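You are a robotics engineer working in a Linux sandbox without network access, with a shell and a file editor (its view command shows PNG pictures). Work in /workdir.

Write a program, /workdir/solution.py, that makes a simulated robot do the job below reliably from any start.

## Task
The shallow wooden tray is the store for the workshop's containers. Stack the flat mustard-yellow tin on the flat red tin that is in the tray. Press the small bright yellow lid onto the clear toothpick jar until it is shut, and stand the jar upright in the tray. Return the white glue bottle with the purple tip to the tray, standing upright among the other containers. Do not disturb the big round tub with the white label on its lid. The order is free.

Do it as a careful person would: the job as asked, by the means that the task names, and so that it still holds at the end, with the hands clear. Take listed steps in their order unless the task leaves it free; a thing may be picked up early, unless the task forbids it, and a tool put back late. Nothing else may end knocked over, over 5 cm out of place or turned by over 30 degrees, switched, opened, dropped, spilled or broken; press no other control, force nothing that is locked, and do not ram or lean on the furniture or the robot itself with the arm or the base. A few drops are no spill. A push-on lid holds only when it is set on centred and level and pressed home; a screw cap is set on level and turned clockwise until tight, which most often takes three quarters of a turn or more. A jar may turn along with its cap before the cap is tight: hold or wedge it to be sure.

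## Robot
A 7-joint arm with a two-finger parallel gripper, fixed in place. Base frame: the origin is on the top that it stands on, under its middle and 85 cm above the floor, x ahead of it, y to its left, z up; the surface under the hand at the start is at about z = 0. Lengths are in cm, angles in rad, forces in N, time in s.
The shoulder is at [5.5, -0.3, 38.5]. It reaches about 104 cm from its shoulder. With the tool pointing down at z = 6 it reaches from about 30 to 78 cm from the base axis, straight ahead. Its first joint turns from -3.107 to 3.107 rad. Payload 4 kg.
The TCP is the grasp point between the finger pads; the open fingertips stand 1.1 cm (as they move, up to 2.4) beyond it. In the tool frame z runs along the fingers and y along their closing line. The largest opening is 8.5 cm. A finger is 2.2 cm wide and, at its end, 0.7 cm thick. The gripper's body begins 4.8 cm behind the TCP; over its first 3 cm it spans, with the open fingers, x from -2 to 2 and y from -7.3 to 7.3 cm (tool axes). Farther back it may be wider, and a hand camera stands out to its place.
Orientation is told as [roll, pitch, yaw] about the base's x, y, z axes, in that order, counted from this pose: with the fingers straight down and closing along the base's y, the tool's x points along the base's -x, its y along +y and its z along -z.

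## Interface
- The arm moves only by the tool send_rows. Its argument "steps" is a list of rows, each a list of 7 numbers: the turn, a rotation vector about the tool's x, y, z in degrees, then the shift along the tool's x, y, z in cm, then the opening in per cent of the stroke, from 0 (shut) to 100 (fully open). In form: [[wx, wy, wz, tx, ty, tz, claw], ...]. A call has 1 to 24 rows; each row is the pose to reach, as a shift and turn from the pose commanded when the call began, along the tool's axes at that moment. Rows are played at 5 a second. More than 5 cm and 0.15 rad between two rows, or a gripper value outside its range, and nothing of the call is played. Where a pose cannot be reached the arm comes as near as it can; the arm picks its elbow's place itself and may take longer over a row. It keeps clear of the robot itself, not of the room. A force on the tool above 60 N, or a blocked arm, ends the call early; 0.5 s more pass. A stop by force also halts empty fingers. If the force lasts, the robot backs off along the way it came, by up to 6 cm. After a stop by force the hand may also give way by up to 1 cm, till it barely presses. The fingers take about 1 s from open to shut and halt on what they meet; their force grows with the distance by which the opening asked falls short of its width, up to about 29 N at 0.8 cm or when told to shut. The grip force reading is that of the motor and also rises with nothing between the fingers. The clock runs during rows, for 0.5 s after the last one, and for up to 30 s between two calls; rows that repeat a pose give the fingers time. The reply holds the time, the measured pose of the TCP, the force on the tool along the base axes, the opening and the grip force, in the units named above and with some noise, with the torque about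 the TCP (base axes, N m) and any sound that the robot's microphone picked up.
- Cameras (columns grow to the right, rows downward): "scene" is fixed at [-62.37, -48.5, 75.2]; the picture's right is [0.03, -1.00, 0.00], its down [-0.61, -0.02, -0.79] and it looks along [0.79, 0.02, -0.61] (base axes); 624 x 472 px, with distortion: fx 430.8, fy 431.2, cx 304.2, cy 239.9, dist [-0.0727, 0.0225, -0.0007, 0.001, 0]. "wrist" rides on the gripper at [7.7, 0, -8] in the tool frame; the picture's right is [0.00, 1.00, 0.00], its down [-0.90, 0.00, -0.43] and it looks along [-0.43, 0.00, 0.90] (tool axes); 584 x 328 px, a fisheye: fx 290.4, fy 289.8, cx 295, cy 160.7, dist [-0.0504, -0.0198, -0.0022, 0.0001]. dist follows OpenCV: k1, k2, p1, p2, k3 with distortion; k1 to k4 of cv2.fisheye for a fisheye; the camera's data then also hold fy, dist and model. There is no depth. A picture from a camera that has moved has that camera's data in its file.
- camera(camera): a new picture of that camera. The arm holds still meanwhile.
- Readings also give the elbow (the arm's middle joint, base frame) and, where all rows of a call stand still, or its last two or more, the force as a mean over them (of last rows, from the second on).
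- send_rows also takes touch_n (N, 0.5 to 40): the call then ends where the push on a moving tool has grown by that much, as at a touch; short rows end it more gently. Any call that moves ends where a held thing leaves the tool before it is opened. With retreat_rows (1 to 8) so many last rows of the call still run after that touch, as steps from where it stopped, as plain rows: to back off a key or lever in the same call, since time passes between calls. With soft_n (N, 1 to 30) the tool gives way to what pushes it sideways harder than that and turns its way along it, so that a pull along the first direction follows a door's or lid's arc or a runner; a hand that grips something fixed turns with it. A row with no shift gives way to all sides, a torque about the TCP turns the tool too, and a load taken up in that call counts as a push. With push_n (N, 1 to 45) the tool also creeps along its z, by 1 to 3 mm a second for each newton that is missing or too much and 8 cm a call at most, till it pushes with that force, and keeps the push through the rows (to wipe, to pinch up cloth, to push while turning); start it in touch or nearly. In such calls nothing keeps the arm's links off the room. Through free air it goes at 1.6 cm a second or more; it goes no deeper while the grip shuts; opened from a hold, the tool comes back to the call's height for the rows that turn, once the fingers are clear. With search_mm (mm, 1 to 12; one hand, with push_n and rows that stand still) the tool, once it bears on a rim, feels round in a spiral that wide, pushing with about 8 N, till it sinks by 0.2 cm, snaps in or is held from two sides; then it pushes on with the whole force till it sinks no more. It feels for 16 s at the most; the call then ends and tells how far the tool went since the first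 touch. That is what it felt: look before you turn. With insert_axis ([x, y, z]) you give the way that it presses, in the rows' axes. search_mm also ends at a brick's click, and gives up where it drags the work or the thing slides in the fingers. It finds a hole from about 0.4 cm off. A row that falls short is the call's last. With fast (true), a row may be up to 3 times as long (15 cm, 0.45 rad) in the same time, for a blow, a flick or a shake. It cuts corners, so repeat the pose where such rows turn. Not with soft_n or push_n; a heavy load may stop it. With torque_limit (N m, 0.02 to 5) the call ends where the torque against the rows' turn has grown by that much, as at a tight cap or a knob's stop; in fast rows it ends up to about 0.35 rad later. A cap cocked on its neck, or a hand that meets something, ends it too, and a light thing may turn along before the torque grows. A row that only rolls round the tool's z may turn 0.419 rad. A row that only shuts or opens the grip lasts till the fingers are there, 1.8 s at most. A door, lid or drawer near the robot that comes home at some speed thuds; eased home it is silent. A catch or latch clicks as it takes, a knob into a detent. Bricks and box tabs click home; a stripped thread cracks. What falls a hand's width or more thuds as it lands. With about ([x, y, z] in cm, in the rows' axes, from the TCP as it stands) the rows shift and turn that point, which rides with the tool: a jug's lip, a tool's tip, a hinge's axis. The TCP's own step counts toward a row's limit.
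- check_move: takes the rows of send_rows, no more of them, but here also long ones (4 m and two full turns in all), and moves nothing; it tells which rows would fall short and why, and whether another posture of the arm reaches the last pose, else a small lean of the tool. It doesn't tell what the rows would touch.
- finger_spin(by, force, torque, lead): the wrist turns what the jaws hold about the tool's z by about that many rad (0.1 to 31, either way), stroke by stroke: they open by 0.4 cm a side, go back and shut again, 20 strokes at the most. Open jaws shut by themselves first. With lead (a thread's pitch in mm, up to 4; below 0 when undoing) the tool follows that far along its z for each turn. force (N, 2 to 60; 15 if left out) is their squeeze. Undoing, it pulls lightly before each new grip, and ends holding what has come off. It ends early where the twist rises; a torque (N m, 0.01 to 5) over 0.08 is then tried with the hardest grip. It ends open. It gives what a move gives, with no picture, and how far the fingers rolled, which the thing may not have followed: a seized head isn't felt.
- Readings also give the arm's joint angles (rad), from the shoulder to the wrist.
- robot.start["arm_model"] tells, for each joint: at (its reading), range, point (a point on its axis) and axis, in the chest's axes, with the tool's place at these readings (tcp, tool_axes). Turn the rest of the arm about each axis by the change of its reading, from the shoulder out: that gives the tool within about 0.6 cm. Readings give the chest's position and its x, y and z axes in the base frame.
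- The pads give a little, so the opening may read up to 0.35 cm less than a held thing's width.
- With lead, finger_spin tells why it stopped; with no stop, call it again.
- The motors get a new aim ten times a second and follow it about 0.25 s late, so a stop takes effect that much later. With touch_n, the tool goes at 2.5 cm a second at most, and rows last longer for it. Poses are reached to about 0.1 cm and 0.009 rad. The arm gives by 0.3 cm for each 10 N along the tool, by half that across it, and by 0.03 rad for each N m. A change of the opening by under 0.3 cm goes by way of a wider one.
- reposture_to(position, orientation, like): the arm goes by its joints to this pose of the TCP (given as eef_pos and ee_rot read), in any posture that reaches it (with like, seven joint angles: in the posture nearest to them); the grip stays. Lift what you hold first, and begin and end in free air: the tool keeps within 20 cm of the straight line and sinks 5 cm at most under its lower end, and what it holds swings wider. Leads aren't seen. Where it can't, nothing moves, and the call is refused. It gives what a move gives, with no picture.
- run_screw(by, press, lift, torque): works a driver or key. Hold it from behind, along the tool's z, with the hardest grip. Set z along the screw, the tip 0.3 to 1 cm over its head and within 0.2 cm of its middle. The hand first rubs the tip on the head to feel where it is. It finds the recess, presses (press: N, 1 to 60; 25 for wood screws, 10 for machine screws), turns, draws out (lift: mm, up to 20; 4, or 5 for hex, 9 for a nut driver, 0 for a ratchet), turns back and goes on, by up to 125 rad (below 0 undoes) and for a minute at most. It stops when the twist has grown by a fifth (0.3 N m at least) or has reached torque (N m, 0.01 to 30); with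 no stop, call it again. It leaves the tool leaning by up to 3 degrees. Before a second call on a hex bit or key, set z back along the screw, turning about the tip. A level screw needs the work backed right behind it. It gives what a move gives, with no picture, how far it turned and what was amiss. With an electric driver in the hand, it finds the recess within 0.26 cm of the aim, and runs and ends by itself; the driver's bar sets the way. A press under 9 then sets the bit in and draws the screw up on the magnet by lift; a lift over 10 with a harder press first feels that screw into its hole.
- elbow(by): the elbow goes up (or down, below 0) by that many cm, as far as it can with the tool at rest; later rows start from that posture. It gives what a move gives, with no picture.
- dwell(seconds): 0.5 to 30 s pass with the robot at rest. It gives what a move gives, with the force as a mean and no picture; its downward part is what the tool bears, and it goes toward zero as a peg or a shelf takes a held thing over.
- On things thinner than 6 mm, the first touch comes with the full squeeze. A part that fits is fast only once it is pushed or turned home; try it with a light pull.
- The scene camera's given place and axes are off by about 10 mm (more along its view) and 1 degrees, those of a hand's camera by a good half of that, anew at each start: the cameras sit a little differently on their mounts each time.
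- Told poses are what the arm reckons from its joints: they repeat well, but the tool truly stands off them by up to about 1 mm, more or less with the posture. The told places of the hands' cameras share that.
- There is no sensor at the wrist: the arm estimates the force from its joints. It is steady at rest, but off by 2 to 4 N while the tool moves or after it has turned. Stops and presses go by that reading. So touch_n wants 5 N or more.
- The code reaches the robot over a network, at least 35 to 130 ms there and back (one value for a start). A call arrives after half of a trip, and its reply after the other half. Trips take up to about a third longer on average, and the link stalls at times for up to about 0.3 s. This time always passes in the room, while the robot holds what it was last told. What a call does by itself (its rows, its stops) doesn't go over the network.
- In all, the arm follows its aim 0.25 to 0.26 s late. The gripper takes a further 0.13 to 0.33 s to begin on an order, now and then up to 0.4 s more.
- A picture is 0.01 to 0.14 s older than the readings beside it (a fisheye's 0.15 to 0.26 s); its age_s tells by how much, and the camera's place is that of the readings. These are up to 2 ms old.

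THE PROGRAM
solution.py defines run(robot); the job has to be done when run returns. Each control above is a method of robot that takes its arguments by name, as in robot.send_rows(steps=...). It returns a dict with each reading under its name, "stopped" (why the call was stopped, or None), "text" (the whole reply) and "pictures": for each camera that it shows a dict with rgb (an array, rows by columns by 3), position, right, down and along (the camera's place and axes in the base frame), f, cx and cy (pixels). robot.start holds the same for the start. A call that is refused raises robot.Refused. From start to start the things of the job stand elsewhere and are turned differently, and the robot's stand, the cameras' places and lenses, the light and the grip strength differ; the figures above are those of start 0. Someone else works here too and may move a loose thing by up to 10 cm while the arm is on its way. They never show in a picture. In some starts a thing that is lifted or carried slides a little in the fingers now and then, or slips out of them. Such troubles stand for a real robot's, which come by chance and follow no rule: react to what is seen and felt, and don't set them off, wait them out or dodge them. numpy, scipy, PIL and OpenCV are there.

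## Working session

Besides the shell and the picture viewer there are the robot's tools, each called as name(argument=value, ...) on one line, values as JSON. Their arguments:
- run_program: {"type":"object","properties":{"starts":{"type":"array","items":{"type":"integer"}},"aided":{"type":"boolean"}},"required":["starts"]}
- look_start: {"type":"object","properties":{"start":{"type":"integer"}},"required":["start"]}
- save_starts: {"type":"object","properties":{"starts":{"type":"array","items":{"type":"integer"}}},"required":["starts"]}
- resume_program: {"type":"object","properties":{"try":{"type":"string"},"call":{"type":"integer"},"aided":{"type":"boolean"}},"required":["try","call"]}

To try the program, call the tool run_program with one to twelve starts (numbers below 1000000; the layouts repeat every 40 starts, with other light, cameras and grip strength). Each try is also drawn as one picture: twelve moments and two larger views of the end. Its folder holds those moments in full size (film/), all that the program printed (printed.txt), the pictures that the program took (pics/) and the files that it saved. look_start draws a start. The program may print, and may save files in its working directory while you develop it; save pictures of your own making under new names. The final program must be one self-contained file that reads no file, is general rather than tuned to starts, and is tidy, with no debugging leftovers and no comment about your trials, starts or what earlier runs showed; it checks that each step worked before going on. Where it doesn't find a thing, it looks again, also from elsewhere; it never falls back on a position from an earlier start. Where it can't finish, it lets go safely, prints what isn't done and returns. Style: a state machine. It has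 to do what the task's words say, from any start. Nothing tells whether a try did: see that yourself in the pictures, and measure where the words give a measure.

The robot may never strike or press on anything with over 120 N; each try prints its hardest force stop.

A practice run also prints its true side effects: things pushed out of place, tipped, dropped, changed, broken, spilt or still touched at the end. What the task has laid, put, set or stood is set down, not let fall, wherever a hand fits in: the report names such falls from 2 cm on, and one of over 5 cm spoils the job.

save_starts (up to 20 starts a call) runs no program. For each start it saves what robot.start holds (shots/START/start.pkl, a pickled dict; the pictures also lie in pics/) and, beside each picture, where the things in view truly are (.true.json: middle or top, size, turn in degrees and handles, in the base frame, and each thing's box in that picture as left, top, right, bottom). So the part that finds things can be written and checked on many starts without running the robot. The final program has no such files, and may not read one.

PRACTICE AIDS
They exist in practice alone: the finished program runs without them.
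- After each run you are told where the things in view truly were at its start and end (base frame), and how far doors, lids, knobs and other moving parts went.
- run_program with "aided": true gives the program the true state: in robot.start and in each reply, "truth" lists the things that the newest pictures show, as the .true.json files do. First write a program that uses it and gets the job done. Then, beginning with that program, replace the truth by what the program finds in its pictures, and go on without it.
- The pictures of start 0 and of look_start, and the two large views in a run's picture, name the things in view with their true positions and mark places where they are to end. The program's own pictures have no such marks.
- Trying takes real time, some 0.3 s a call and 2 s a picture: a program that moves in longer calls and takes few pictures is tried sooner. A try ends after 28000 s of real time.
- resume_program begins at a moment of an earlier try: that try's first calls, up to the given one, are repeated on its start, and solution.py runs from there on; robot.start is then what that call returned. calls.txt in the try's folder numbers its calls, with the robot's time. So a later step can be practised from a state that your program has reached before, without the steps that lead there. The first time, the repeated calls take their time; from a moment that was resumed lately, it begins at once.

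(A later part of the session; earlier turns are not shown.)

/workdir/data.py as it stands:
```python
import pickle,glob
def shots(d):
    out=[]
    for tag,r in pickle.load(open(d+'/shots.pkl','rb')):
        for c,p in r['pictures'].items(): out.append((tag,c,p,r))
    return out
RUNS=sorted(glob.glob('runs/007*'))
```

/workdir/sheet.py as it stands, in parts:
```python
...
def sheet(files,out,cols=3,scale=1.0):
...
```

View /workdir/v/a.png

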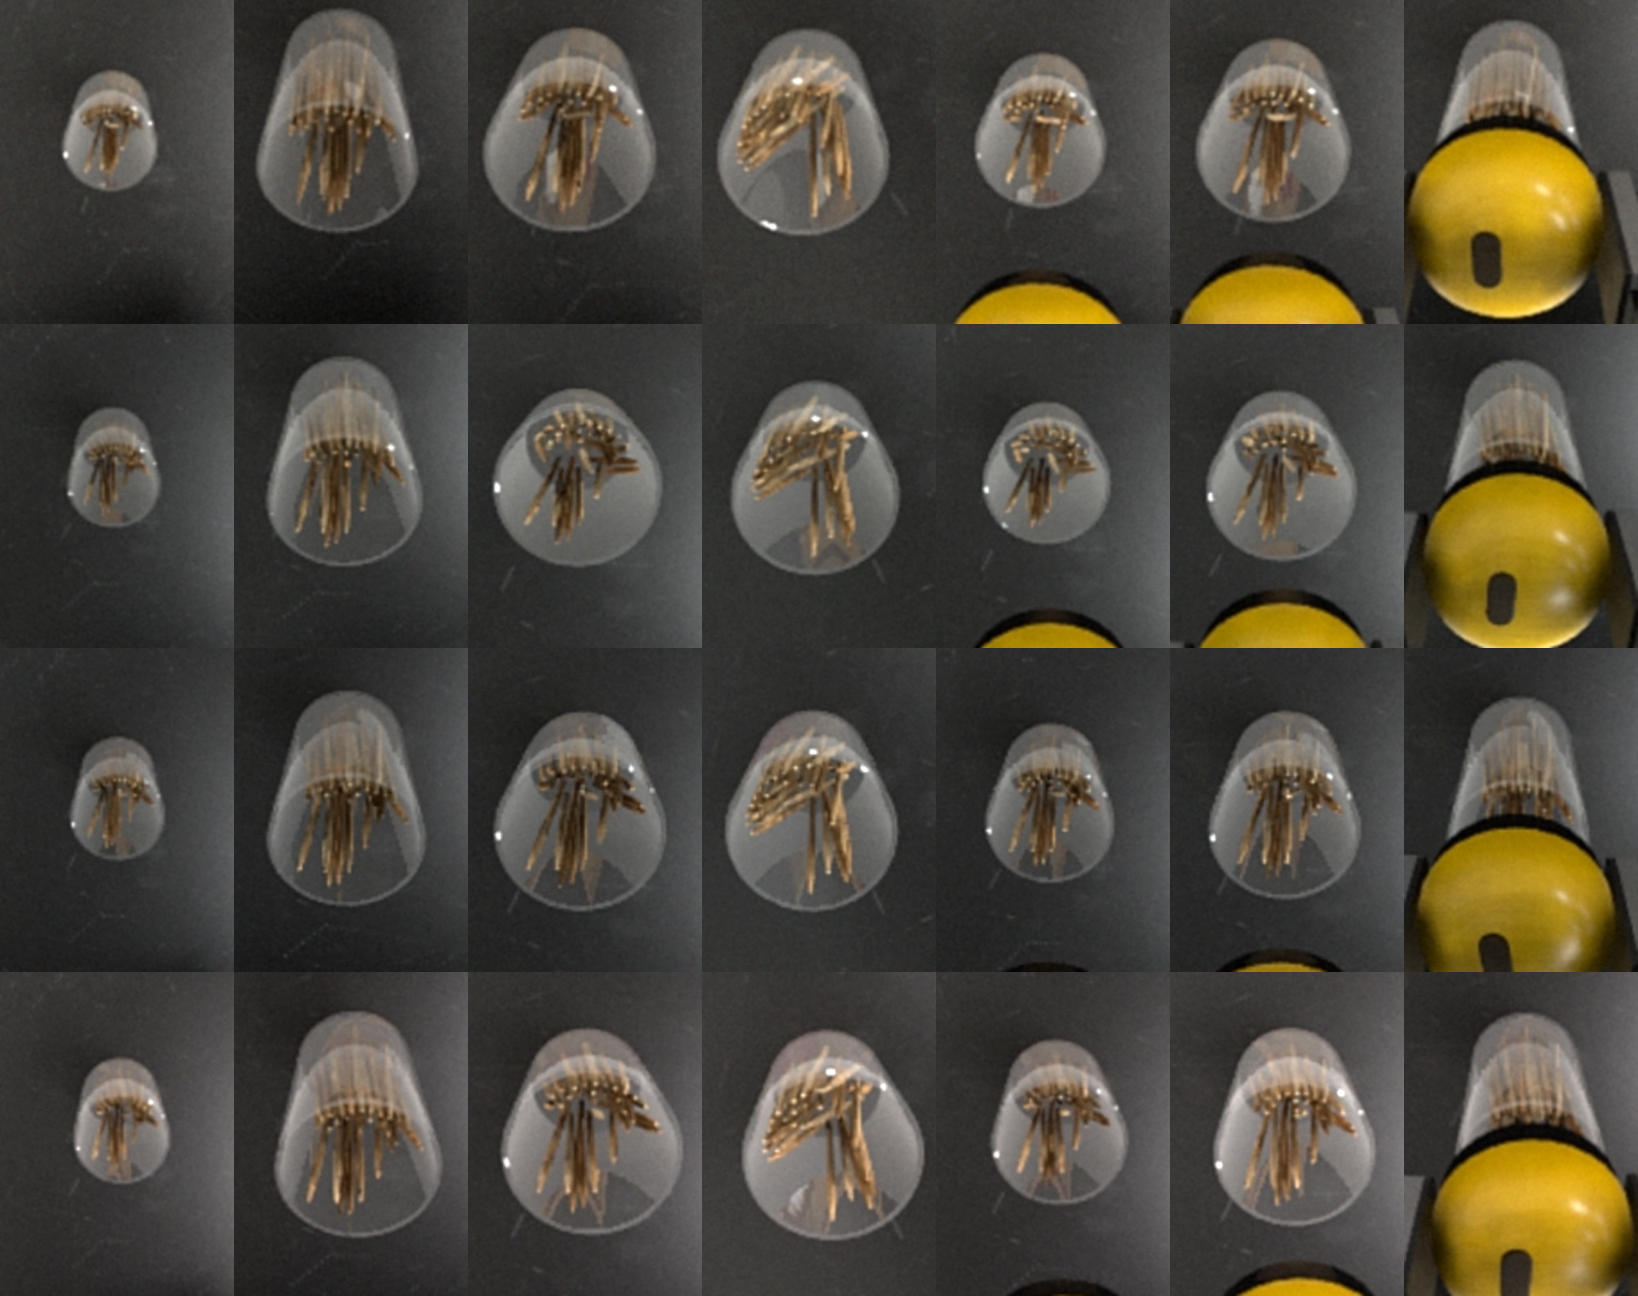

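```bash
cd /workdir && head -14 runs/007_start20/log.txt | cut -c1-180; head -4 runs/007_start33/log.txt | cut -c1-180; python3 - <<'EOF'
from data import *
for tag,c,p,r in shots('runs/007_start20'):
    if 'held' in tag: print(tag,r['eef_pos'],[(t['centre'],t['tilt']) for t in r['truth'] if t['name']=='toothpick jar lid'])
EOF
for d in runs/007*; do head -1 $d/log.txt | cut -c1-140; done
```

```text
at [ 40.37 -30.42  31.95] err [ 0.01 -0.05 -0.05] [ 0.005  0.    -0.003]  [-3.2, 10.0, -0.3] 8.53 0.1 4.8  [-1.059, 0.487, -0.497, 1.574, 0.244, 1.147, 1.482]
at [ 45.06 -25.8   35.49] err [ 0.07  0.03 -0.04] [-0.001 -0.001  0.002]  [-5.2, 7.8, 0.2] 8.53 0.0 6.1  [-0.887, 0.464, -0.463, 1.478, 0.213, 1.25, 1.176]
at [ 45.22 -34.66  35.54] err [-0.    0.01  0.01] [ 0.004 -0.     0.003]  [-3.2, 9.6, 0.9] 8.53 0.0 9.8  [-0.78, 0.552, -0.089, 1.274, 0.045, 1.319, -0.03]
at [ 36.4  -35.49  35.53] err [-0.02  0.03 -0.  ] [-0.001 -0.002  0.   ]  [-1.4, 5.2, -0.9] 8.53 0.0 13.7  [-0.698, 0.419, 0.25, 1.501, -0.108, 1.236, -1.26]
at [ 42.33 -21.3   35.57] err [-0.06  0.03  0.04] [-0.004 -0.001  0.   ]  [-3.8, 4.8, 0.7] 8.53 0.0 15.7  [-0.436, 0.312, 0.127, 1.651, -0.038, 1.178, -1.279]
at [ 42.38 -21.34  13.75] err [-0.01 -0.01 -0.07] [-0.001  0.002 -0.002]  [-2.6, 5.8, 0.2] 8.53 0.0 17.9  [-0.476, 0.663, 0.082, 1.936, -0.094, 0.546, -1.232]
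at [ 38.86 -20.24  14.62] err [-0.01 -0.01 -0.  ] [-0.001 -0.003  0.004]  [-3.5, 9.2, 0.2] 8.53 0.2 21.3  [-0.757, 0.621, -0.279, 2.046, 0.33, 0.513, -0.311]
at [ 43.43 -21.07  14.65] err [-0.01 -0.05  0.03] [-0.002 -0.001 -0.001]  [-4.0, 9.0, 1.5] 8.53 0.1 24.6  [-0.932, 0.764, -0.632, 1.887, 0.677, 0.714, 0.648]
at [ 43.37 -21.01  12.57] err [-0.07  0.01 -0.03] [-0.001  0.001 -0.003]  [-4.0, 9.3, 2.8] 8.53 0.1 25.4  [-0.906, 0.799, -0.592, 1.899, 0.709, 0.665, 0.62]
at [ 43.41 -21.01  21.04] err [-0.03  0.01  0.04] [-0.002 -0.002 -0.003]  [-3.0, 9.1, 1.5] 8.53 0.0 26.8  [-0.991, 0.653, -0.719, 1.836, 0.559, 0.862, 0.744]
at [ 20.06 -20.08  21.01] err [-0.03  0.02  0.01] [-0.001 -0.003  0.002]  [-2.2, 8.6, 1.4] 8.53 0.1 30.8  [-1.236, 0.241, -0.314, 2.409, 0.15, 0.504, -0.161]
at [ 20.06 -20.02  17.19] err [-0.03  0.08  0.  ] [ 0.001 -0.002  0.005]  [-3.8, 8.4, 2.7] 8.53 0.0 31.8  [-1.173, 0.37, -0.26, 2.461, 0.283, 0.333, -0.291]
at [ 19.1  -18.78  17.22] err [-0.06 -0.    0.03] [ 0.    -0.002  0.005]  [-3.7, 7.8, 1.3] 8.53 0.1 32.7  [-1.199, 0.396, -0.29, 2.416, 0.244, 0.456, -0.257]
at [ 19.1  -18.74   7.36] err [-0.06  0.04 -0.02] [ 0.002 -0.001  0.005]  [-3.8, 8.3, 2.0] 8.53 0.1 34.1  [-0.979, 0.744, -0.016, 2.477, 0.375, 0.024, -0.363]
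at [ 40.3  -30.43  31.99] err [-0.06 -0.06 -0.01] [ 0.006 -0.002 -0.006]  [3.2, 5.1, 0.4] 8.53 0.0 4.8  [-1.11, 0.501, -0.578, 1.574, 0.284, 1.154, 1.443]
at [ 44.98 -25.86  35.6 ] err [-0.01 -0.03  0.07] [-0.004  0.001 -0.003]  [1.4, 5.9, -0.6] 8.53 0.0 5.9  [-0.949, 0.482, -0.567, 1.475, 0.267, 1.262, 1.126]
at [ 45.2  -34.7   35.51] err [-0.02 -0.03 -0.02] [ 0.003  0.001 -0.003]  [2.7, 6.2, 0.5] 8.53 0.0 9.5  [-0.817, 0.559, -0.155, 1.269, 0.084, 1.323, -0.063]
at [ 36.35 -35.52  35.6 ] err [-0.07  0.    0.07] [-0.001 -0.002  0.002]  [1.0, 2.5, -0.2] 8.53 0.0 13.2  [-0.74, 0.415, 0.19, 1.497, -0.082, 1.234, -1.283]
at [ 36.74 -34.01  32.  ] err [-0.02 -0.04  0.  ] [-0.001 -0.003 -0.001]  [0.8, 1.5, -0.6] 8.53 0.1 2.5  [-0.433, 0.468, 0.606, 1.611, -0.28
at [ 12.02 -49.99  31.93] err [ 0.02  0.01 -0.07] [ 0.002 -0.004  0.003]  [0.9, 0.7, -0.7] 8.52 0.1 2.8  [-1.351, 0.531, 0.171, 1.433, -0.09
at [ 40.37 -30.42  31.95] err [ 0.01 -0.05 -0.05] [ 0.005  0.    -0.003]  [-3.2, 10.0, -0.3] 8.53 0.1 4.8  [-1.059, 0.487, -0.497, 1.574, 0.
at [ 40.4  -30.41  32.03] err [ 0.04 -0.04  0.03] [-0.005  0.005 -0.001]  [1.0, -0.4, -0.7] 8.51 0.0 3.0  [-0.778, 0.436, -0.084, 1.587, 0.0
at [ 40.3  -30.43  31.99] err [-0.06 -0.06 -0.01] [ 0.006 -0.002 -0.006]  [3.2, 5.1, 0.4] 8.53 0.0 4.8  [-1.11, 0.501, -0.578, 1.574, 0.284,
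at [  6.97 -50.    32.01] err [-0.03  0.    0.01] [0.001 0.005 0.004]  [1.8, -0.3, 0.6] 8.52 0.1 1.6  [-1.511, 0.522, 0.063, 1.442, -0.028, 
at [ 40.35 -30.4   32.06] err [-0.01 -0.03  0.06] [-0.003  0.     0.003]  [-1.5, 0.9, -0.4] 8.52 0.1 3.2  [-0.792, 0.435, -0.098, 1.59, 0.04
at [  6.93 -45.05  31.99] err [-0.07 -0.05 -0.01] [ 0.     0.002 -0.003]  [1.0, 1.0, -0.4] 8.53 0.0 3.4  [-1.194, 0.438, 0.52, 1.634, -0.232Traceback (most recent call last):
  File "<stdin>", line 3, in <module>
KeyError: 'eef_pos'
```

```bash
cd /workdir && sed -n '15,32p' runs/007_start20/log.txt | cut -c1-170;  python3 - <<'EOF'
from data import *
import numpy as np
for d in ('runs/007_start20','runs/007_start4'):
  for tag,c,p,r in shots(d):
    if 'held' in tag: print(tag,np.round(p['position'],2),[(t['centre'],t['tilt']) for t in r['truth'] if t['name']=='toothpick jar lid'])
print(r.keys(), p.keys(), p['position'], p['right'])
EOF
```

```text
at [ 18.62 -19.68   7.35] err [-0.03  0.01 -0.03] [ 0.004 -0.004 -0.001]  [-2.9, 9.7, 2.0] 8.53 0.0 36.7  [-0.798, 0.745, 0.154, 2.503, 0.784, -0.047, 0.073]
at [ 18.6  -19.7   21.05] err [-0.05 -0.01  0.05] [-0.003  0.001  0.   ]  [-4.8, 9.5, -0.1] 8.53 0.1 38.5  [-1.367, 0.295, -0.559, 2.381, 0.398, 0.62, 0.426]
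at [30.93 -8.32 21.05] err [0.01 0.05 0.05] [-0.005 -0.    -0.001]  [-2.2, 8.7, 0.9] 8.53 0.0 40.4  [-0.761, 0.302, -0.532, 2.351, 0.304, 0.546, -0.337]
at [30.85 -8.31 19.72] err [-0.07  0.06  0.01] [-0.004 -0.001  0.001]  [-3.2, 9.4, 1.0] 8.53 0.0 41.2  [-0.726, 0.339, -0.496, 2.372, 0.347, 0.494, -0.377]
at [30.25 -8.16 19.73] err [-0.01 -0.02  0.02] [-0.002  0.001 -0.001]  [-3.6, 7.9, 1.7] 8.53 0.0 42.2  [-0.735, 0.328, -0.499, 2.389, 0.342, 0.485, -0.372]
at [30.25 -8.14 10.15] err [-0.01  0.    0.03] [-0.002  0.001  0.001]  [-3.3, 8.8, 3.4] 8.53 0.0 43.7  [-0.351, 0.63, -0.031, 2.485, 0.616, 0.035, -0.614]
at [26.94 -7.06 11.14] err [-0.05 -0.01  0.04] [-0.001 -0.004  0.003]  [-3.8, 8.0, 1.5] 8.53 0.1 44.8  [-0.457, 0.606, -0.169, 2.494, 0.581, 0.175, -0.588]
at [29.93 -5.01 11.12] err [-0.    0.01  0.02] [-0.004  0.001  0.002]  [-3.6, 7.0, 0.2] 8.53 0.1 47.4  [-0.208, 0.588, 0.0, 2.517, 0.084, 0.037, -1.098]
at [29.85 -4.97 10.28] err [-0.08  0.05 -0.01] [-0.003  0.002  0.004]  [-2.0, 6.7, -0.8] 8.53 0.1 48.2  [-0.204, 0.621, 0.005, 2.522, 0.084, -0.002, -1.096]
at [ 53.04 -54.26  27.88] err [-0.03 -0.05  0.02] [ 0.001  0.001 -0.002]  [-4.8, 8.3, 2.0] 8.53 0.1 53.9  [-0.913, 0.913, -0.182, 0.88, 0.206, 1.098, -0.22]
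at [ 51.95 -62.61  30.06] err [-0.08 -0.    0.  ] [-0.    -0.    -0.002]  [-4.5, 7.8, 1.4] 8.53 0.0 55.2  [-0.976, 1.087, -0.19, 0.445, 0.182, 1.316, -0.045]
at [ 51.98 -62.56  29.96] err [-0.16  0.2  -0.1 ] [-0.032 -0.026 -0.002]  [-3.2, 8.9, 1.3] 8.53 0.1 56.7  [-0.942, 1.255, -0.119, 0.049, 0.117, 1.597, -0.003]
at [ 52.23 -62.84  20.47] err [ 0.09 -0.08  0.01] [-0.034 -0.027 -0.002]  [-4.0, 9.5, 0.1] 8.53 0.0 58.4  [-0.939, 1.206, 0.0, 0.459, -0.002, 1.234, 0.0]
at [ 65.2  -40.76  20.47] err [ 0.05 -0.2  -0.53] [-0.042 -0.024  0.   ]  [-4.3, 8.5, 0.2] 8.53 0.1 60.9  [-0.599, 1.197, -0.012, 0.452, 0.031, 1.449, -0.009]
at [ 65.28 -40.72  19.34] err [ 0.13 -0.16 -0.41] [-0.038 -0.026  0.   ]  [-4.1, 7.6, 1.4] 8.53 0.1 61.7  [-0.599, 1.204, -0.014, 0.471, 0.03, 1.421, -0.01]
at [ 62.4  -38.76  19.17] err [ 0.09 -0.15 -0.58] [-0.04  -0.027  0.   ]  [-2.5, 7.7, 1.6] 8.53 0.0 62.9  [-0.602, 1.066, -0.019, 0.787, 0.037, 1.243, -0.017]
at [ 62.34 -38.59   6.08] err [0.03 0.02 0.04] [ 0.003  0.004 -0.002]  [-3.1, 8.0, 0.8] 8.53 0.0 64.6  [-0.607, 1.272, -0.017, 0.754, 0.019, 1.121, -0.007]
at [ 63.54 -39.45   5.44] err [-0.01  0.01 -0.01] [0.008 0.003 0.001]  [-3.7, 9.4, 1.0] 6.52 0.1 66.1  [-0.613, 1.239, -0.023, 0.862, 0.019, 0.948, -0.003]
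held [ 69.32 -43.42  11.1 ] [([63.7, -39.5, 1.4], 0)]
held [ 69.37 -43.41  16.1 ] [([63.8, -39.5, 6.4], 0)]
jarheld [ 36.43 -10.32  22.29] [([28.3, -7.5, 14.3], 13)]
jarheld [ 36.17 -10.21  19.73] [([28.2, -7.4, 12.0], 16)]
jarheld [ 38.58 -11.02  19.27] [([31.4, -8.5, 10.7], 10)]
held [ 69.26 -43.38  11.2 ] [([63.6, -39.6, 1.4], 0)]
held [ 69.32 -43.34  16.14] [([63.7, -39.6, 6.3], 0)]
jarheld [ 36.31 -10.13  22.1 ] [([28.2, -7.4, 13.8], 12)]
jarheld [ 36.13 -10.11  19.43] [([28.0, -7.4, 11.1], 12)]
jarheld [ 38.56 -10.88  18.99] [([31.2, -8.5, 9.9], 6)]
dict_keys(['stopped', 'text', 'taken', 'truth', 'pictures']) dict_keys(['position', 'right', 'down', 'along', 'f', 'cx', 'cy', 'fy', 'dist', 'model', 'age_s', 'rgb']) [ 38.56 -10.88  18.99] [-3.206e-01 -9.472e-01 -5.000e-04]
```

```bash
cd /workdir && ls && ls src runs shots | head -100 && cat src/p1_geometry.py
```

```text
base0.py
base1.py
data.py
geo.py
kin.py
m2.py
mont.py
pics
runs
sheet.py
shots
solution.py
src
start0
v
runs:
003_start0
004_start2
005_start2
006_start122
006_start162
006_start202
006_start242
006_start282
006_start322
006_start42
006_start82
007_start13
007_start18
007_start20
007_start27
007_start33
007_start38
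007_start4
007_start9

shots:
0
1
10
11
12
13
14
15
16
17
18
19
2
20
21
22
23
24
25
26
27
28
29
3
30
31
32
33
34
35
36
37
38
39
4
5
6
7
8
9

src:
collect.py
p1_geometry.py
from dataclasses import dataclass, field, replace

import cv2
import numpy as np
from scipy import ndimage
from scipy.optimize import least_squares
from scipy.spatial.transform import Rotation

# ---------------------------------------------------------------------------
# Geometry (cm, rad, N; base frame unless said otherwise)
# ---------------------------------------------------------------------------

UP = np.array([0.0, 0.0, 1.0])
FINGERS_DOWN = np.diag([-1.0, 1.0, -1.0])
SHOULDER = np.array([6.0, 0.0, 38.5])
UPPER_ARM, FOREARM, HAND_LENGTH = 42.1, 31.4, 30.95
FULL_OPEN = 8.5


def unit(v):
    return v / np.linalg.norm(v, axis=-1, keepdims=True)


def wrap(angle):
    return (angle + np.pi) % (2 * np.pi) - np.pi


def level(angle):
    return np.array([np.cos(angle), np.sin(angle), 0.0])


def bearing(v):
    return np.arctan2(v[1], v[0])


def azimuth(p):
    return bearing(p[:2] - SHOULDER[:2])


def apart(a, b):
    return float(np.hypot(a[0] - b[0], a[1] - b[1]))


def at_height(p, z):
    return np.array([p[0], p[1], z], float)


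def turn(rotvec):
    return Rotation.from_rotvec(rotvec).as_matrix()


def turn_of(matrix):
    return Rotation.from_matrix(matrix).as_rotvec()


def tool_axes(heading, lean):
    """Tool axes (columns) with a level closing line.

    heading: where the camera side faces, seen from above.
    lean: turn about the closing line; above 0 the camera is on top.
    """
    side = level(heading)
    x = np.cos(lean) * side + np.sin(lean) * UP
    z = np.sin(lean) * side - np.cos(lean) * UP
    return np.array([x, [side[1], -side[0], 0.0], z]).T


def fingertip(opening):
    """How far the fingertips stand beyond the TCP at this opening."""
    return np.sqrt(5.715 ** 2 - (opening / 2 - 0.49) ** 2) - 3.2


@dataclass(frozen=True)
class Pose:
    p: np.ndarray
    heading: float
    lean: float = 0.0

    @property
    def axes(self):
        return tool_axes(self.heading, self.lean)

    @property
    def roll(self):
        """Heading counted from 'camera away from the base'."""
        return wrap(self.heading - azimuth(self.p))

    def shifted(self, offset):
        return replace(self, p=self.p + offset)

    def to_base(self, local):
        return self.p + np.asarray(local) @ self.axes.T

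    def to_tool(self, point):
        return (point - self.p) @ self.axes


def arm_joints(pose):
    """Wrist and elbow (held up) for a pose."""
    wrist = pose.p - HAND_LENGTH * pose.axes[:, 2]
    span = np.linalg.norm(wrist - SHOULDER)
    along = (wrist - SHOULDER) / span
    foot = (span ** 2 + UPPER_ARM ** 2 - FOREARM ** 2) / (2 * span)
    rise = np.sqrt(max(UPPER_ARM ** 2 - foot ** 2, 0.0))
    return wrist, SHOULDER + foot * along + rise * unit(UP - along[2] * along)


def reach_margin(pose):
    """Roughly how many cm the pose lies inside the arm's reach."""
    wrist, elbow = arm_joints(pose)
    span = np.linalg.norm(wrist - SHOULDER)
    bend = np.arccos(np.clip(unit(wrist - elbow) @ pose.axes[:, 2], -1, 1))
    return min(span - 24.6, 73.0 - span, 20 * (1.95 - bend),
               20 * (2.7 - abs(pose.roll)), apart(wrist, SHOULDER) - 17.0)


def sweep(start, goal, start_roll=None, step=3.0):
    """Poses from start to goal, swinging round the base."""
    def polar(pose, roll):
        return np.array([apart(pose.p, SHOULDER), azimuth(pose.p), pose.p[2], roll, pose.lean])

    a = polar(start, start.roll if start_roll is None else start_roll)
    delta = polar(goal, goal.roll) - a
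    delta[1] = wrap(delta[1])
    length = np.linalg.norm([delta[0], delta[1] * max(a[0], a[0] + delta[0]), delta[2]])
    angle = np.hypot(delta[1] + delta[3], delta[4])
    count = int(np.ceil(max(length / step, angle / (0.035 * step), 1)))
    return [Pose(at_height(SHOULDER + r * level(az), z), az + roll, lean)
            for r, az, z, roll, lean in a + np.outer(np.arange(1, count + 1) / count, delta)]


def straight(start, goal, step):
    """Poses from start to goal along a straight line."""
    shift, spin, tilt = goal.p - start.p, wrap(goal.heading - start.heading), goal.lean - start.lean
    count = int(np.ceil(max(np.linalg.norm(shift) / step, np.hypot(spin, tilt) / 0.1, 1)))
    return [Pose(start.p + t * shift, start.heading + t * spin, start.lean + t * tilt)
            for t in np.arange(1, count + 1) / count]


def tool_of(reading):
    """Measured TCP and tool axes."""
    axes = Rotation.from_euler("xyz", reading["ee_rot"]).as_matrix() @ FINGERS_DOWN
    return np.array(reading["eef_pos"], float), axes


def pose_of(reading):
    p, axes = tool_of(reading)
    heading = bearing(axes[:, 1]) + np.pi / 2
    return Pose(p, heading, np.arctan2(axes[2, 0], -axes[2, 2]))
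```

```bash
cd /workdir && cat src/collect.py && cat geo.py data.py mont.py sheet.py
```

```text
import pickle
LOG=open('log.txt','w')
def log(*a): print(*a,file=LOG,flush=True)
class Arm:
    def __init__(s,robot):
        s.robot=robot; s.last=robot.start; s.pose=pose_of(s.last); s.R=tool_of(s.last)[1]; s.w=8.5
        s.roll=s.pose.roll
        q7=s.last['joint angles'][6]
        if abs(s.roll-q7)>np.pi: s.roll+=2*np.pi*np.sign(q7)
    def play(s,poses,**kw):
        for i in range(0,len(poses),24):
            ch=poses[i:i+24]
            st=[[*np.degrees(turn_of(s.R.T@q.axes)),*(s.R.T@(q.p-s.pose.p)),s.w/8.5*100] for q in ch]
            s.last=s.robot.send_rows(steps=np.array(st).tolist(),**kw)
            s.pose=ch[-1]; s.R=s.pose.axes
            p,R=tool_of(s.last)
            log('at',np.round(p,2),'err',np.round(p-s.pose.p,2),np.round(turn_of(R@s.R.T),3),(s.last['stopped'] or '')[:60],s.last['ft_force'],s.last['gripper_width'],s.last['finger_force'],s.last['clock'],s.last.get('heard',''),s.last['joint angles'])
            if s.last['stopped'] or np.linalg.norm(p-s.pose.p)>0.6:
                s.pose=pose_of(s.last); s.R=R; break
        s.roll=None
    def go(s,goal): s.play(sweep(s.pose,goal,s.roll))
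    def line(s,goal,step=2,**kw): s.play(straight(s.pose,goal,step),**kw)
    def grip(s,w): s.w=w; s.play([s.pose]*3)
def view(target,d,roll,lean=0.,off=0.1):
    h=azimuth(target)+roll; R=tool_axes(h,lean); a=np.arcsin(0.43)-off
    return Pose(target-R@(np.array([7.7,0,-8])+d*np.array([-np.sin(a),0,np.cos(a)])),h,lean)
def run(robot):
    a=Arm(robot); shots=[('start',robot.start)]
    T={t['name']:t for t in robot.start['truth'] if 'centre' in t}
    tub=np.array(T['wood filler tub']['centre']); yaw=np.radians(T['wood filler tub']['yaw']+90); Q=turn(yaw*UP)
    loc=lambda x,y,z: at_height(tub+Q@[x+6.5,y-2.5,0],z)
    tray,red,wax,jar,lid=loc(0,0,4),loc(7,4.5,3),loc(-7,22,2.6),loc(9,22,7),loc(10,-23,1.4)
    glue=at_height(T['glue bottle']['centre'],14)
    def snap(tag,c='wrist'):
        r=robot.camera(camera=c); shots.append((tag,r))
        for t in r['truth']:
            for n,v in (('wax tin',wax),('toothpick jar',jar),('toothpick jar lid',lid),('glue bottle',glue)):
                if t['name']==n and t['foot_top_z'][0]<0.1 and apart(t['centre'],v)>0.5: log('MOVED',n,v,t); v[:2]=t['centre'][:2]
    def look(tag,target,d,roll,leans=(0,0.1,0.2,0.3,-0.1,-0.2,0.45,0.6,0.8,1.0,1.2),off=0.1):
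        for l in leans:
            v=view(target,d,roll,l,off)
            if reach_margin(v)>0: break
        else: log('no view',tag); return
        z=max(v.p[2],a.pose.p[2],21 if apart(v.p,a.pose.p)>14 else 0)
        if z>a.pose.p[2]+1 and z>v.p[2]: a.line(replace(a.pose,p=at_height(a.pose.p,z)),3)
        a.go(replace(v,p=at_height(v.p,z)))
        if z>v.p[2]: a.line(v,3)
        snap(tag)
    s=np.sign(a.roll)
    a.go(Pose(at_height(tray,32),azimuth(tray)+s*1.7))
    look('survey',tray,42,s*1.5); look('survey',tray,42,0); snap('scene','scene'); look('survey',tray,42,-s*1.5)
    look('red',red,20,-s*1.3); look('red',red,20,0,off=0.25); look('red',red,20,s*1.3,off=-0.05)
    look('wax',wax,24,0); look('wax',wax,14,0,off=0); look('wax',wax,14,0.9,off=0)
    look('jar',jar,22,0); look('jar',jar,13,0,off=-0.1); look('jar',jar,12,0,off=0.2); look('jar',jar,12,-0.9,off=0.1)
    if 'glue bottle' in T: look('glue',glue,26,0); look('glue',glue,16,0)
    look('lid',lid,28,0)
    if apart(lid,glue)>14:
        look('lid',lid,14,0,off=0)
        g=Pose(at_height(lid,2.45),azimuth(lid),0.1); g=g.shifted(-0.18*level(g.heading)); a.w=6.5
        a.line(g.shifted(3*UP)); snap('lid'); a.line(g,1); a.grip(0); snap('held')
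        a.line(g.shifted(5*UP)); snap('held'); a.line(g.shifted(19*UP),3)
        look('jarheld',jar,16,0,leans=(0,-0.1),off=0.2); look('jarheld',jar,13.5,0,leans=(0,-0.1),off=0.15)
        a.line(Pose(at_height(jar,11),a.pose.heading,0)); snap('jarheld')
    pickle.dump(shots,open('shots.pkl','wb'))
import numpy as np, cv2
class Cam:
    def __init__(s,pic):
        s.rgb=pic['rgb']; s.o=np.array(pic['position'],float)
        R=np.array([pic['right'],pic['down'],pic['along']],float).T
        u,_,v=np.linalg.svd(R); s.R=u@v
        s.f=np.array([pic['f'],pic.get('fy',pic['f'])]); s.c=np.array([pic['cx'],pic['cy']]); s.k=np.array(pic['dist'],float); s.fish=pic['model']=='fisheye'
    def proj(s,P):
        Q=(np.atleast_2d(P)-s.o)@s.R; k=s.k
        if s.fish:
            r=np.hypot(Q[:,0],Q[:,1])+1e-12; t=np.arctan2(r,Q[:,2]); t2=t*t
            d=t*(1+t2*(k[0]+t2*(k[1]+t2*(k[2]+t2*k[3]))))
            return Q[:,:2]*(d/r)[:,None]*s.f+s.c
        x,y=Q[:,0]/Q[:,2],Q[:,1]/Q[:,2]; r2=x*x+y*y; g=1+r2*(k[0]+r2*(k[1]+r2*k[4]))
        return np.c_[x*g+2*k[2]*x*y+k[3]*(r2+2*x*x),y*g+k[2]*(r2+2*y*y)+2*k[3]*x*y]*s.f+s.c
    def rays(s,uv):
        uv=np.atleast_2d(uv).astype(float); K=np.array([[s.f[0],0,s.c[0]],[0,s.f[1],s.c[1]],[0,0,1]])
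        xy=(cv2.fisheye.undistortPoints if s.fish else cv2.undistortPoints)(uv[:,None],K,s.k)[:,0]
        d=np.c_[xy,np.ones(len(xy))]@s.R.T
        return d/np.linalg.norm(d,axis=1)[:,None]
    def on(s,uv,z):
        d=s.rays(uv); return s.o+d*((z-s.o[2])/d[:,2])[:,None]
def elev(cam,c,half,z0,z1,res=0.025):
    """picture of the vertical plane through c that faces the camera"""
    n=np.array(c[:2])-cam.o[:2]; n/=np.linalg.norm(n); t=np.array([n[1],-n[0]])
    u,z=np.meshgrid(np.arange(-half,half,res),np.arange(z1,z0,-res))
    P=np.stack([c[0]+u*t[0],c[1]+u*t[1],z],-1).reshape(-1,3)
    uv=cam.proj(P).astype(np.float32).reshape(*u.shape,2)
    im=cv2.remap(cam.rgb[:,:,::-1],uv[...,0],uv[...,1],cv2.INTER_CUBIC)
    for zz in range(int(np.ceil(z0)),int(z1)+1):
        y=int((z1-zz)/res); cv2.line(im,(0,y),(14,y),(0,255,0),1); cv2.putText(im,str(zz),(16,y+4),0,0.4,(0,255,0))
    for uu in range(-int(half),int(half)+1):
        x=int((uu+half)/res); cv2.line(im,(x,0),(x,12),(0,255,0),1)
    return im
def plan(cam,c,hx,hy,z,res=0.05,grid=True):
    u,v=np.meshgrid(np.arange(-hx,hx,res),np.arange(hy,-hy,-res))
    P=np.stack([c[0]+u,c[1]+v,z+0*u],-1).reshape(-1,3)
    uv=cam.proj(P).astype(np.float32).reshape(*u.shape,2)
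    im=cv2.remap(cam.rgb[:,:,::-1],uv[...,0],uv[...,1],cv2.INTER_CUBIC)
    if grid:
        for a in range(-int(hx),int(hx)+1):
            x=int((a+hx)/res); cv2.line(im,(x,0),(x,16 if a%5==0 else 7),(0,255,0),1)
        for a in range(-int(hy),int(hy)+1):
            y=int((hy-a)/res); cv2.line(im,(0,y),(16 if a%5==0 else 7,y),(0,255,0),1)
    return im
import pickle,glob
def shots(d):
    out=[]
    for tag,r in pickle.load(open(d+'/shots.pkl','rb')):
        for c,p in r['pictures'].items(): out.append((tag,c,p,r))
    return out
RUNS=sorted(glob.glob('runs/007*'))
import pickle, json, sys, numpy as np, cv2
def load(s): return pickle.load(open(f'shots/{s}/start.pkl','rb'))
def truth(s):
    T={}
    for c in ('wrist','scene'):
        for t in json.load(open(f'shots/{s}/pics/000_{c}.true.json'))['things']:
            if 'centre' in t: T[t['name']]=t
    return T
if __name__=='__main__':
    for s in range(20):
        T=truth(s); d=load(s)
        print(s,d['eef_pos'],d['ee_rot'], np.round(d['pictures']['scene']['position'],1), np.round(d['pictures']['scene']['along'],2), d['pictures']['scene']['f'])
        for k,t in sorted(T.items()): print('    ',k,t['centre'],t['size'],t['yaw'],t['tilt'])
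import sys,glob,cv2,numpy as np,os
def sheet(files,out,cols=3,scale=1.0):
    ims=[]
    for f in files:
        im=cv2.imread(f); 
        if scale!=1: im=cv2.resize(im,None,fx=scale,fy=scale,interpolation=cv2.INTER_AREA if scale<1 else cv2.INTER_CUBIC)
        cv2.putText(im,os.path.basename(f)[:-4],(5,18),0,0.6,(0,0,255),2); ims.append(im)
    H=max(i.shape[0] for i in ims); W=max(i.shape[1] for i in ims)
    ims=[np.pad(i,((0,H-i.shape[0]),(0,W-i.shape[1]),(0,0))) for i in ims]
    while len(ims)%cols: ims.append(np.zeros_like(ims[0]))
    cv2.imwrite(out,np.vstack([np.hstack(ims[i:i+cols]) for i in range(0,len(ims),cols)]))
if __name__=='__main__':
    sheet(sys.argv[3:],'v/sheet.png',int(sys.argv[1]),float(sys.argv[2]))
```

```bash
cd /workdir && cat > m3.py <<'E'
import sys,cv2,numpy as np
from data import *
def sheet_of(run,idx,cols=3,scale=1.0,out='v/sheet.png'):
    S=shots(run); ims=[]
    for i in idx:
        tag,c,p,r=S[i]
        im=np.ascontiguousarray(p['rgb'][:,:,::-1])
        if c=='scene': im=cv2.resize(im,(434,328))
        im=np.pad(im,((0,0),(0,584-im.shape[1]),(0,0)))
        cv2.putText(im,f'{i} {tag}',(5,18),0,0.6,(0,0,255),2); ims.append(im)
    while len(ims)%cols: ims.append(np.zeros_like(ims[0]))
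    im=np.vstack([np.hstack(ims[i:i+cols]) for i in range(0,len(ims),cols)])
    cv2.imwrite(out,cv2.resize(im,None,fx=scale,fy=scale,interpolation=cv2.INTER_AREA))
if __name__=='__main__':
    S=shots(sys.argv[1]); print([(i,s[0],s[1]) for i,s in enumerate(S)])
    sheet_of(sys.argv[1],range(len(S)),4,0.75)
E
python m3.py runs/007_start13
```

```text
[(0, 'start', 'scene'), (1, 'start', 'wrist'), (2, 'survey', 'wrist'), (3, 'survey', 'wrist'), (4, 'scene', 'scene'), (5, 'survey', 'wrist'), (6, 'red', 'wrist'), (7, 'red', 'wrist'), (8, 'red', 'wrist'), (9, 'wax', 'wrist'), (10, 'wax', 'wrist'), (11, 'wax', 'wrist'), (12, 'jar', 'wrist'), (13, 'jar', 'wrist'), (14, 'jar', 'wrist'), (15, 'jar', 'wrist'), (16, 'glue', 'wrist'), (17, 'glue', 'wrist'), (18, 'lid', 'wrist'), (19, 'lid', 'wrist'), (20, 'lid', 'wrist'), (21, 'held', 'wrist'), (22, 'held', 'wrist'), (23, 'jarheld', 'wrist'), (24, 'jarheld', 'wrist'), (25, 'jarheld', 'wrist')]
```

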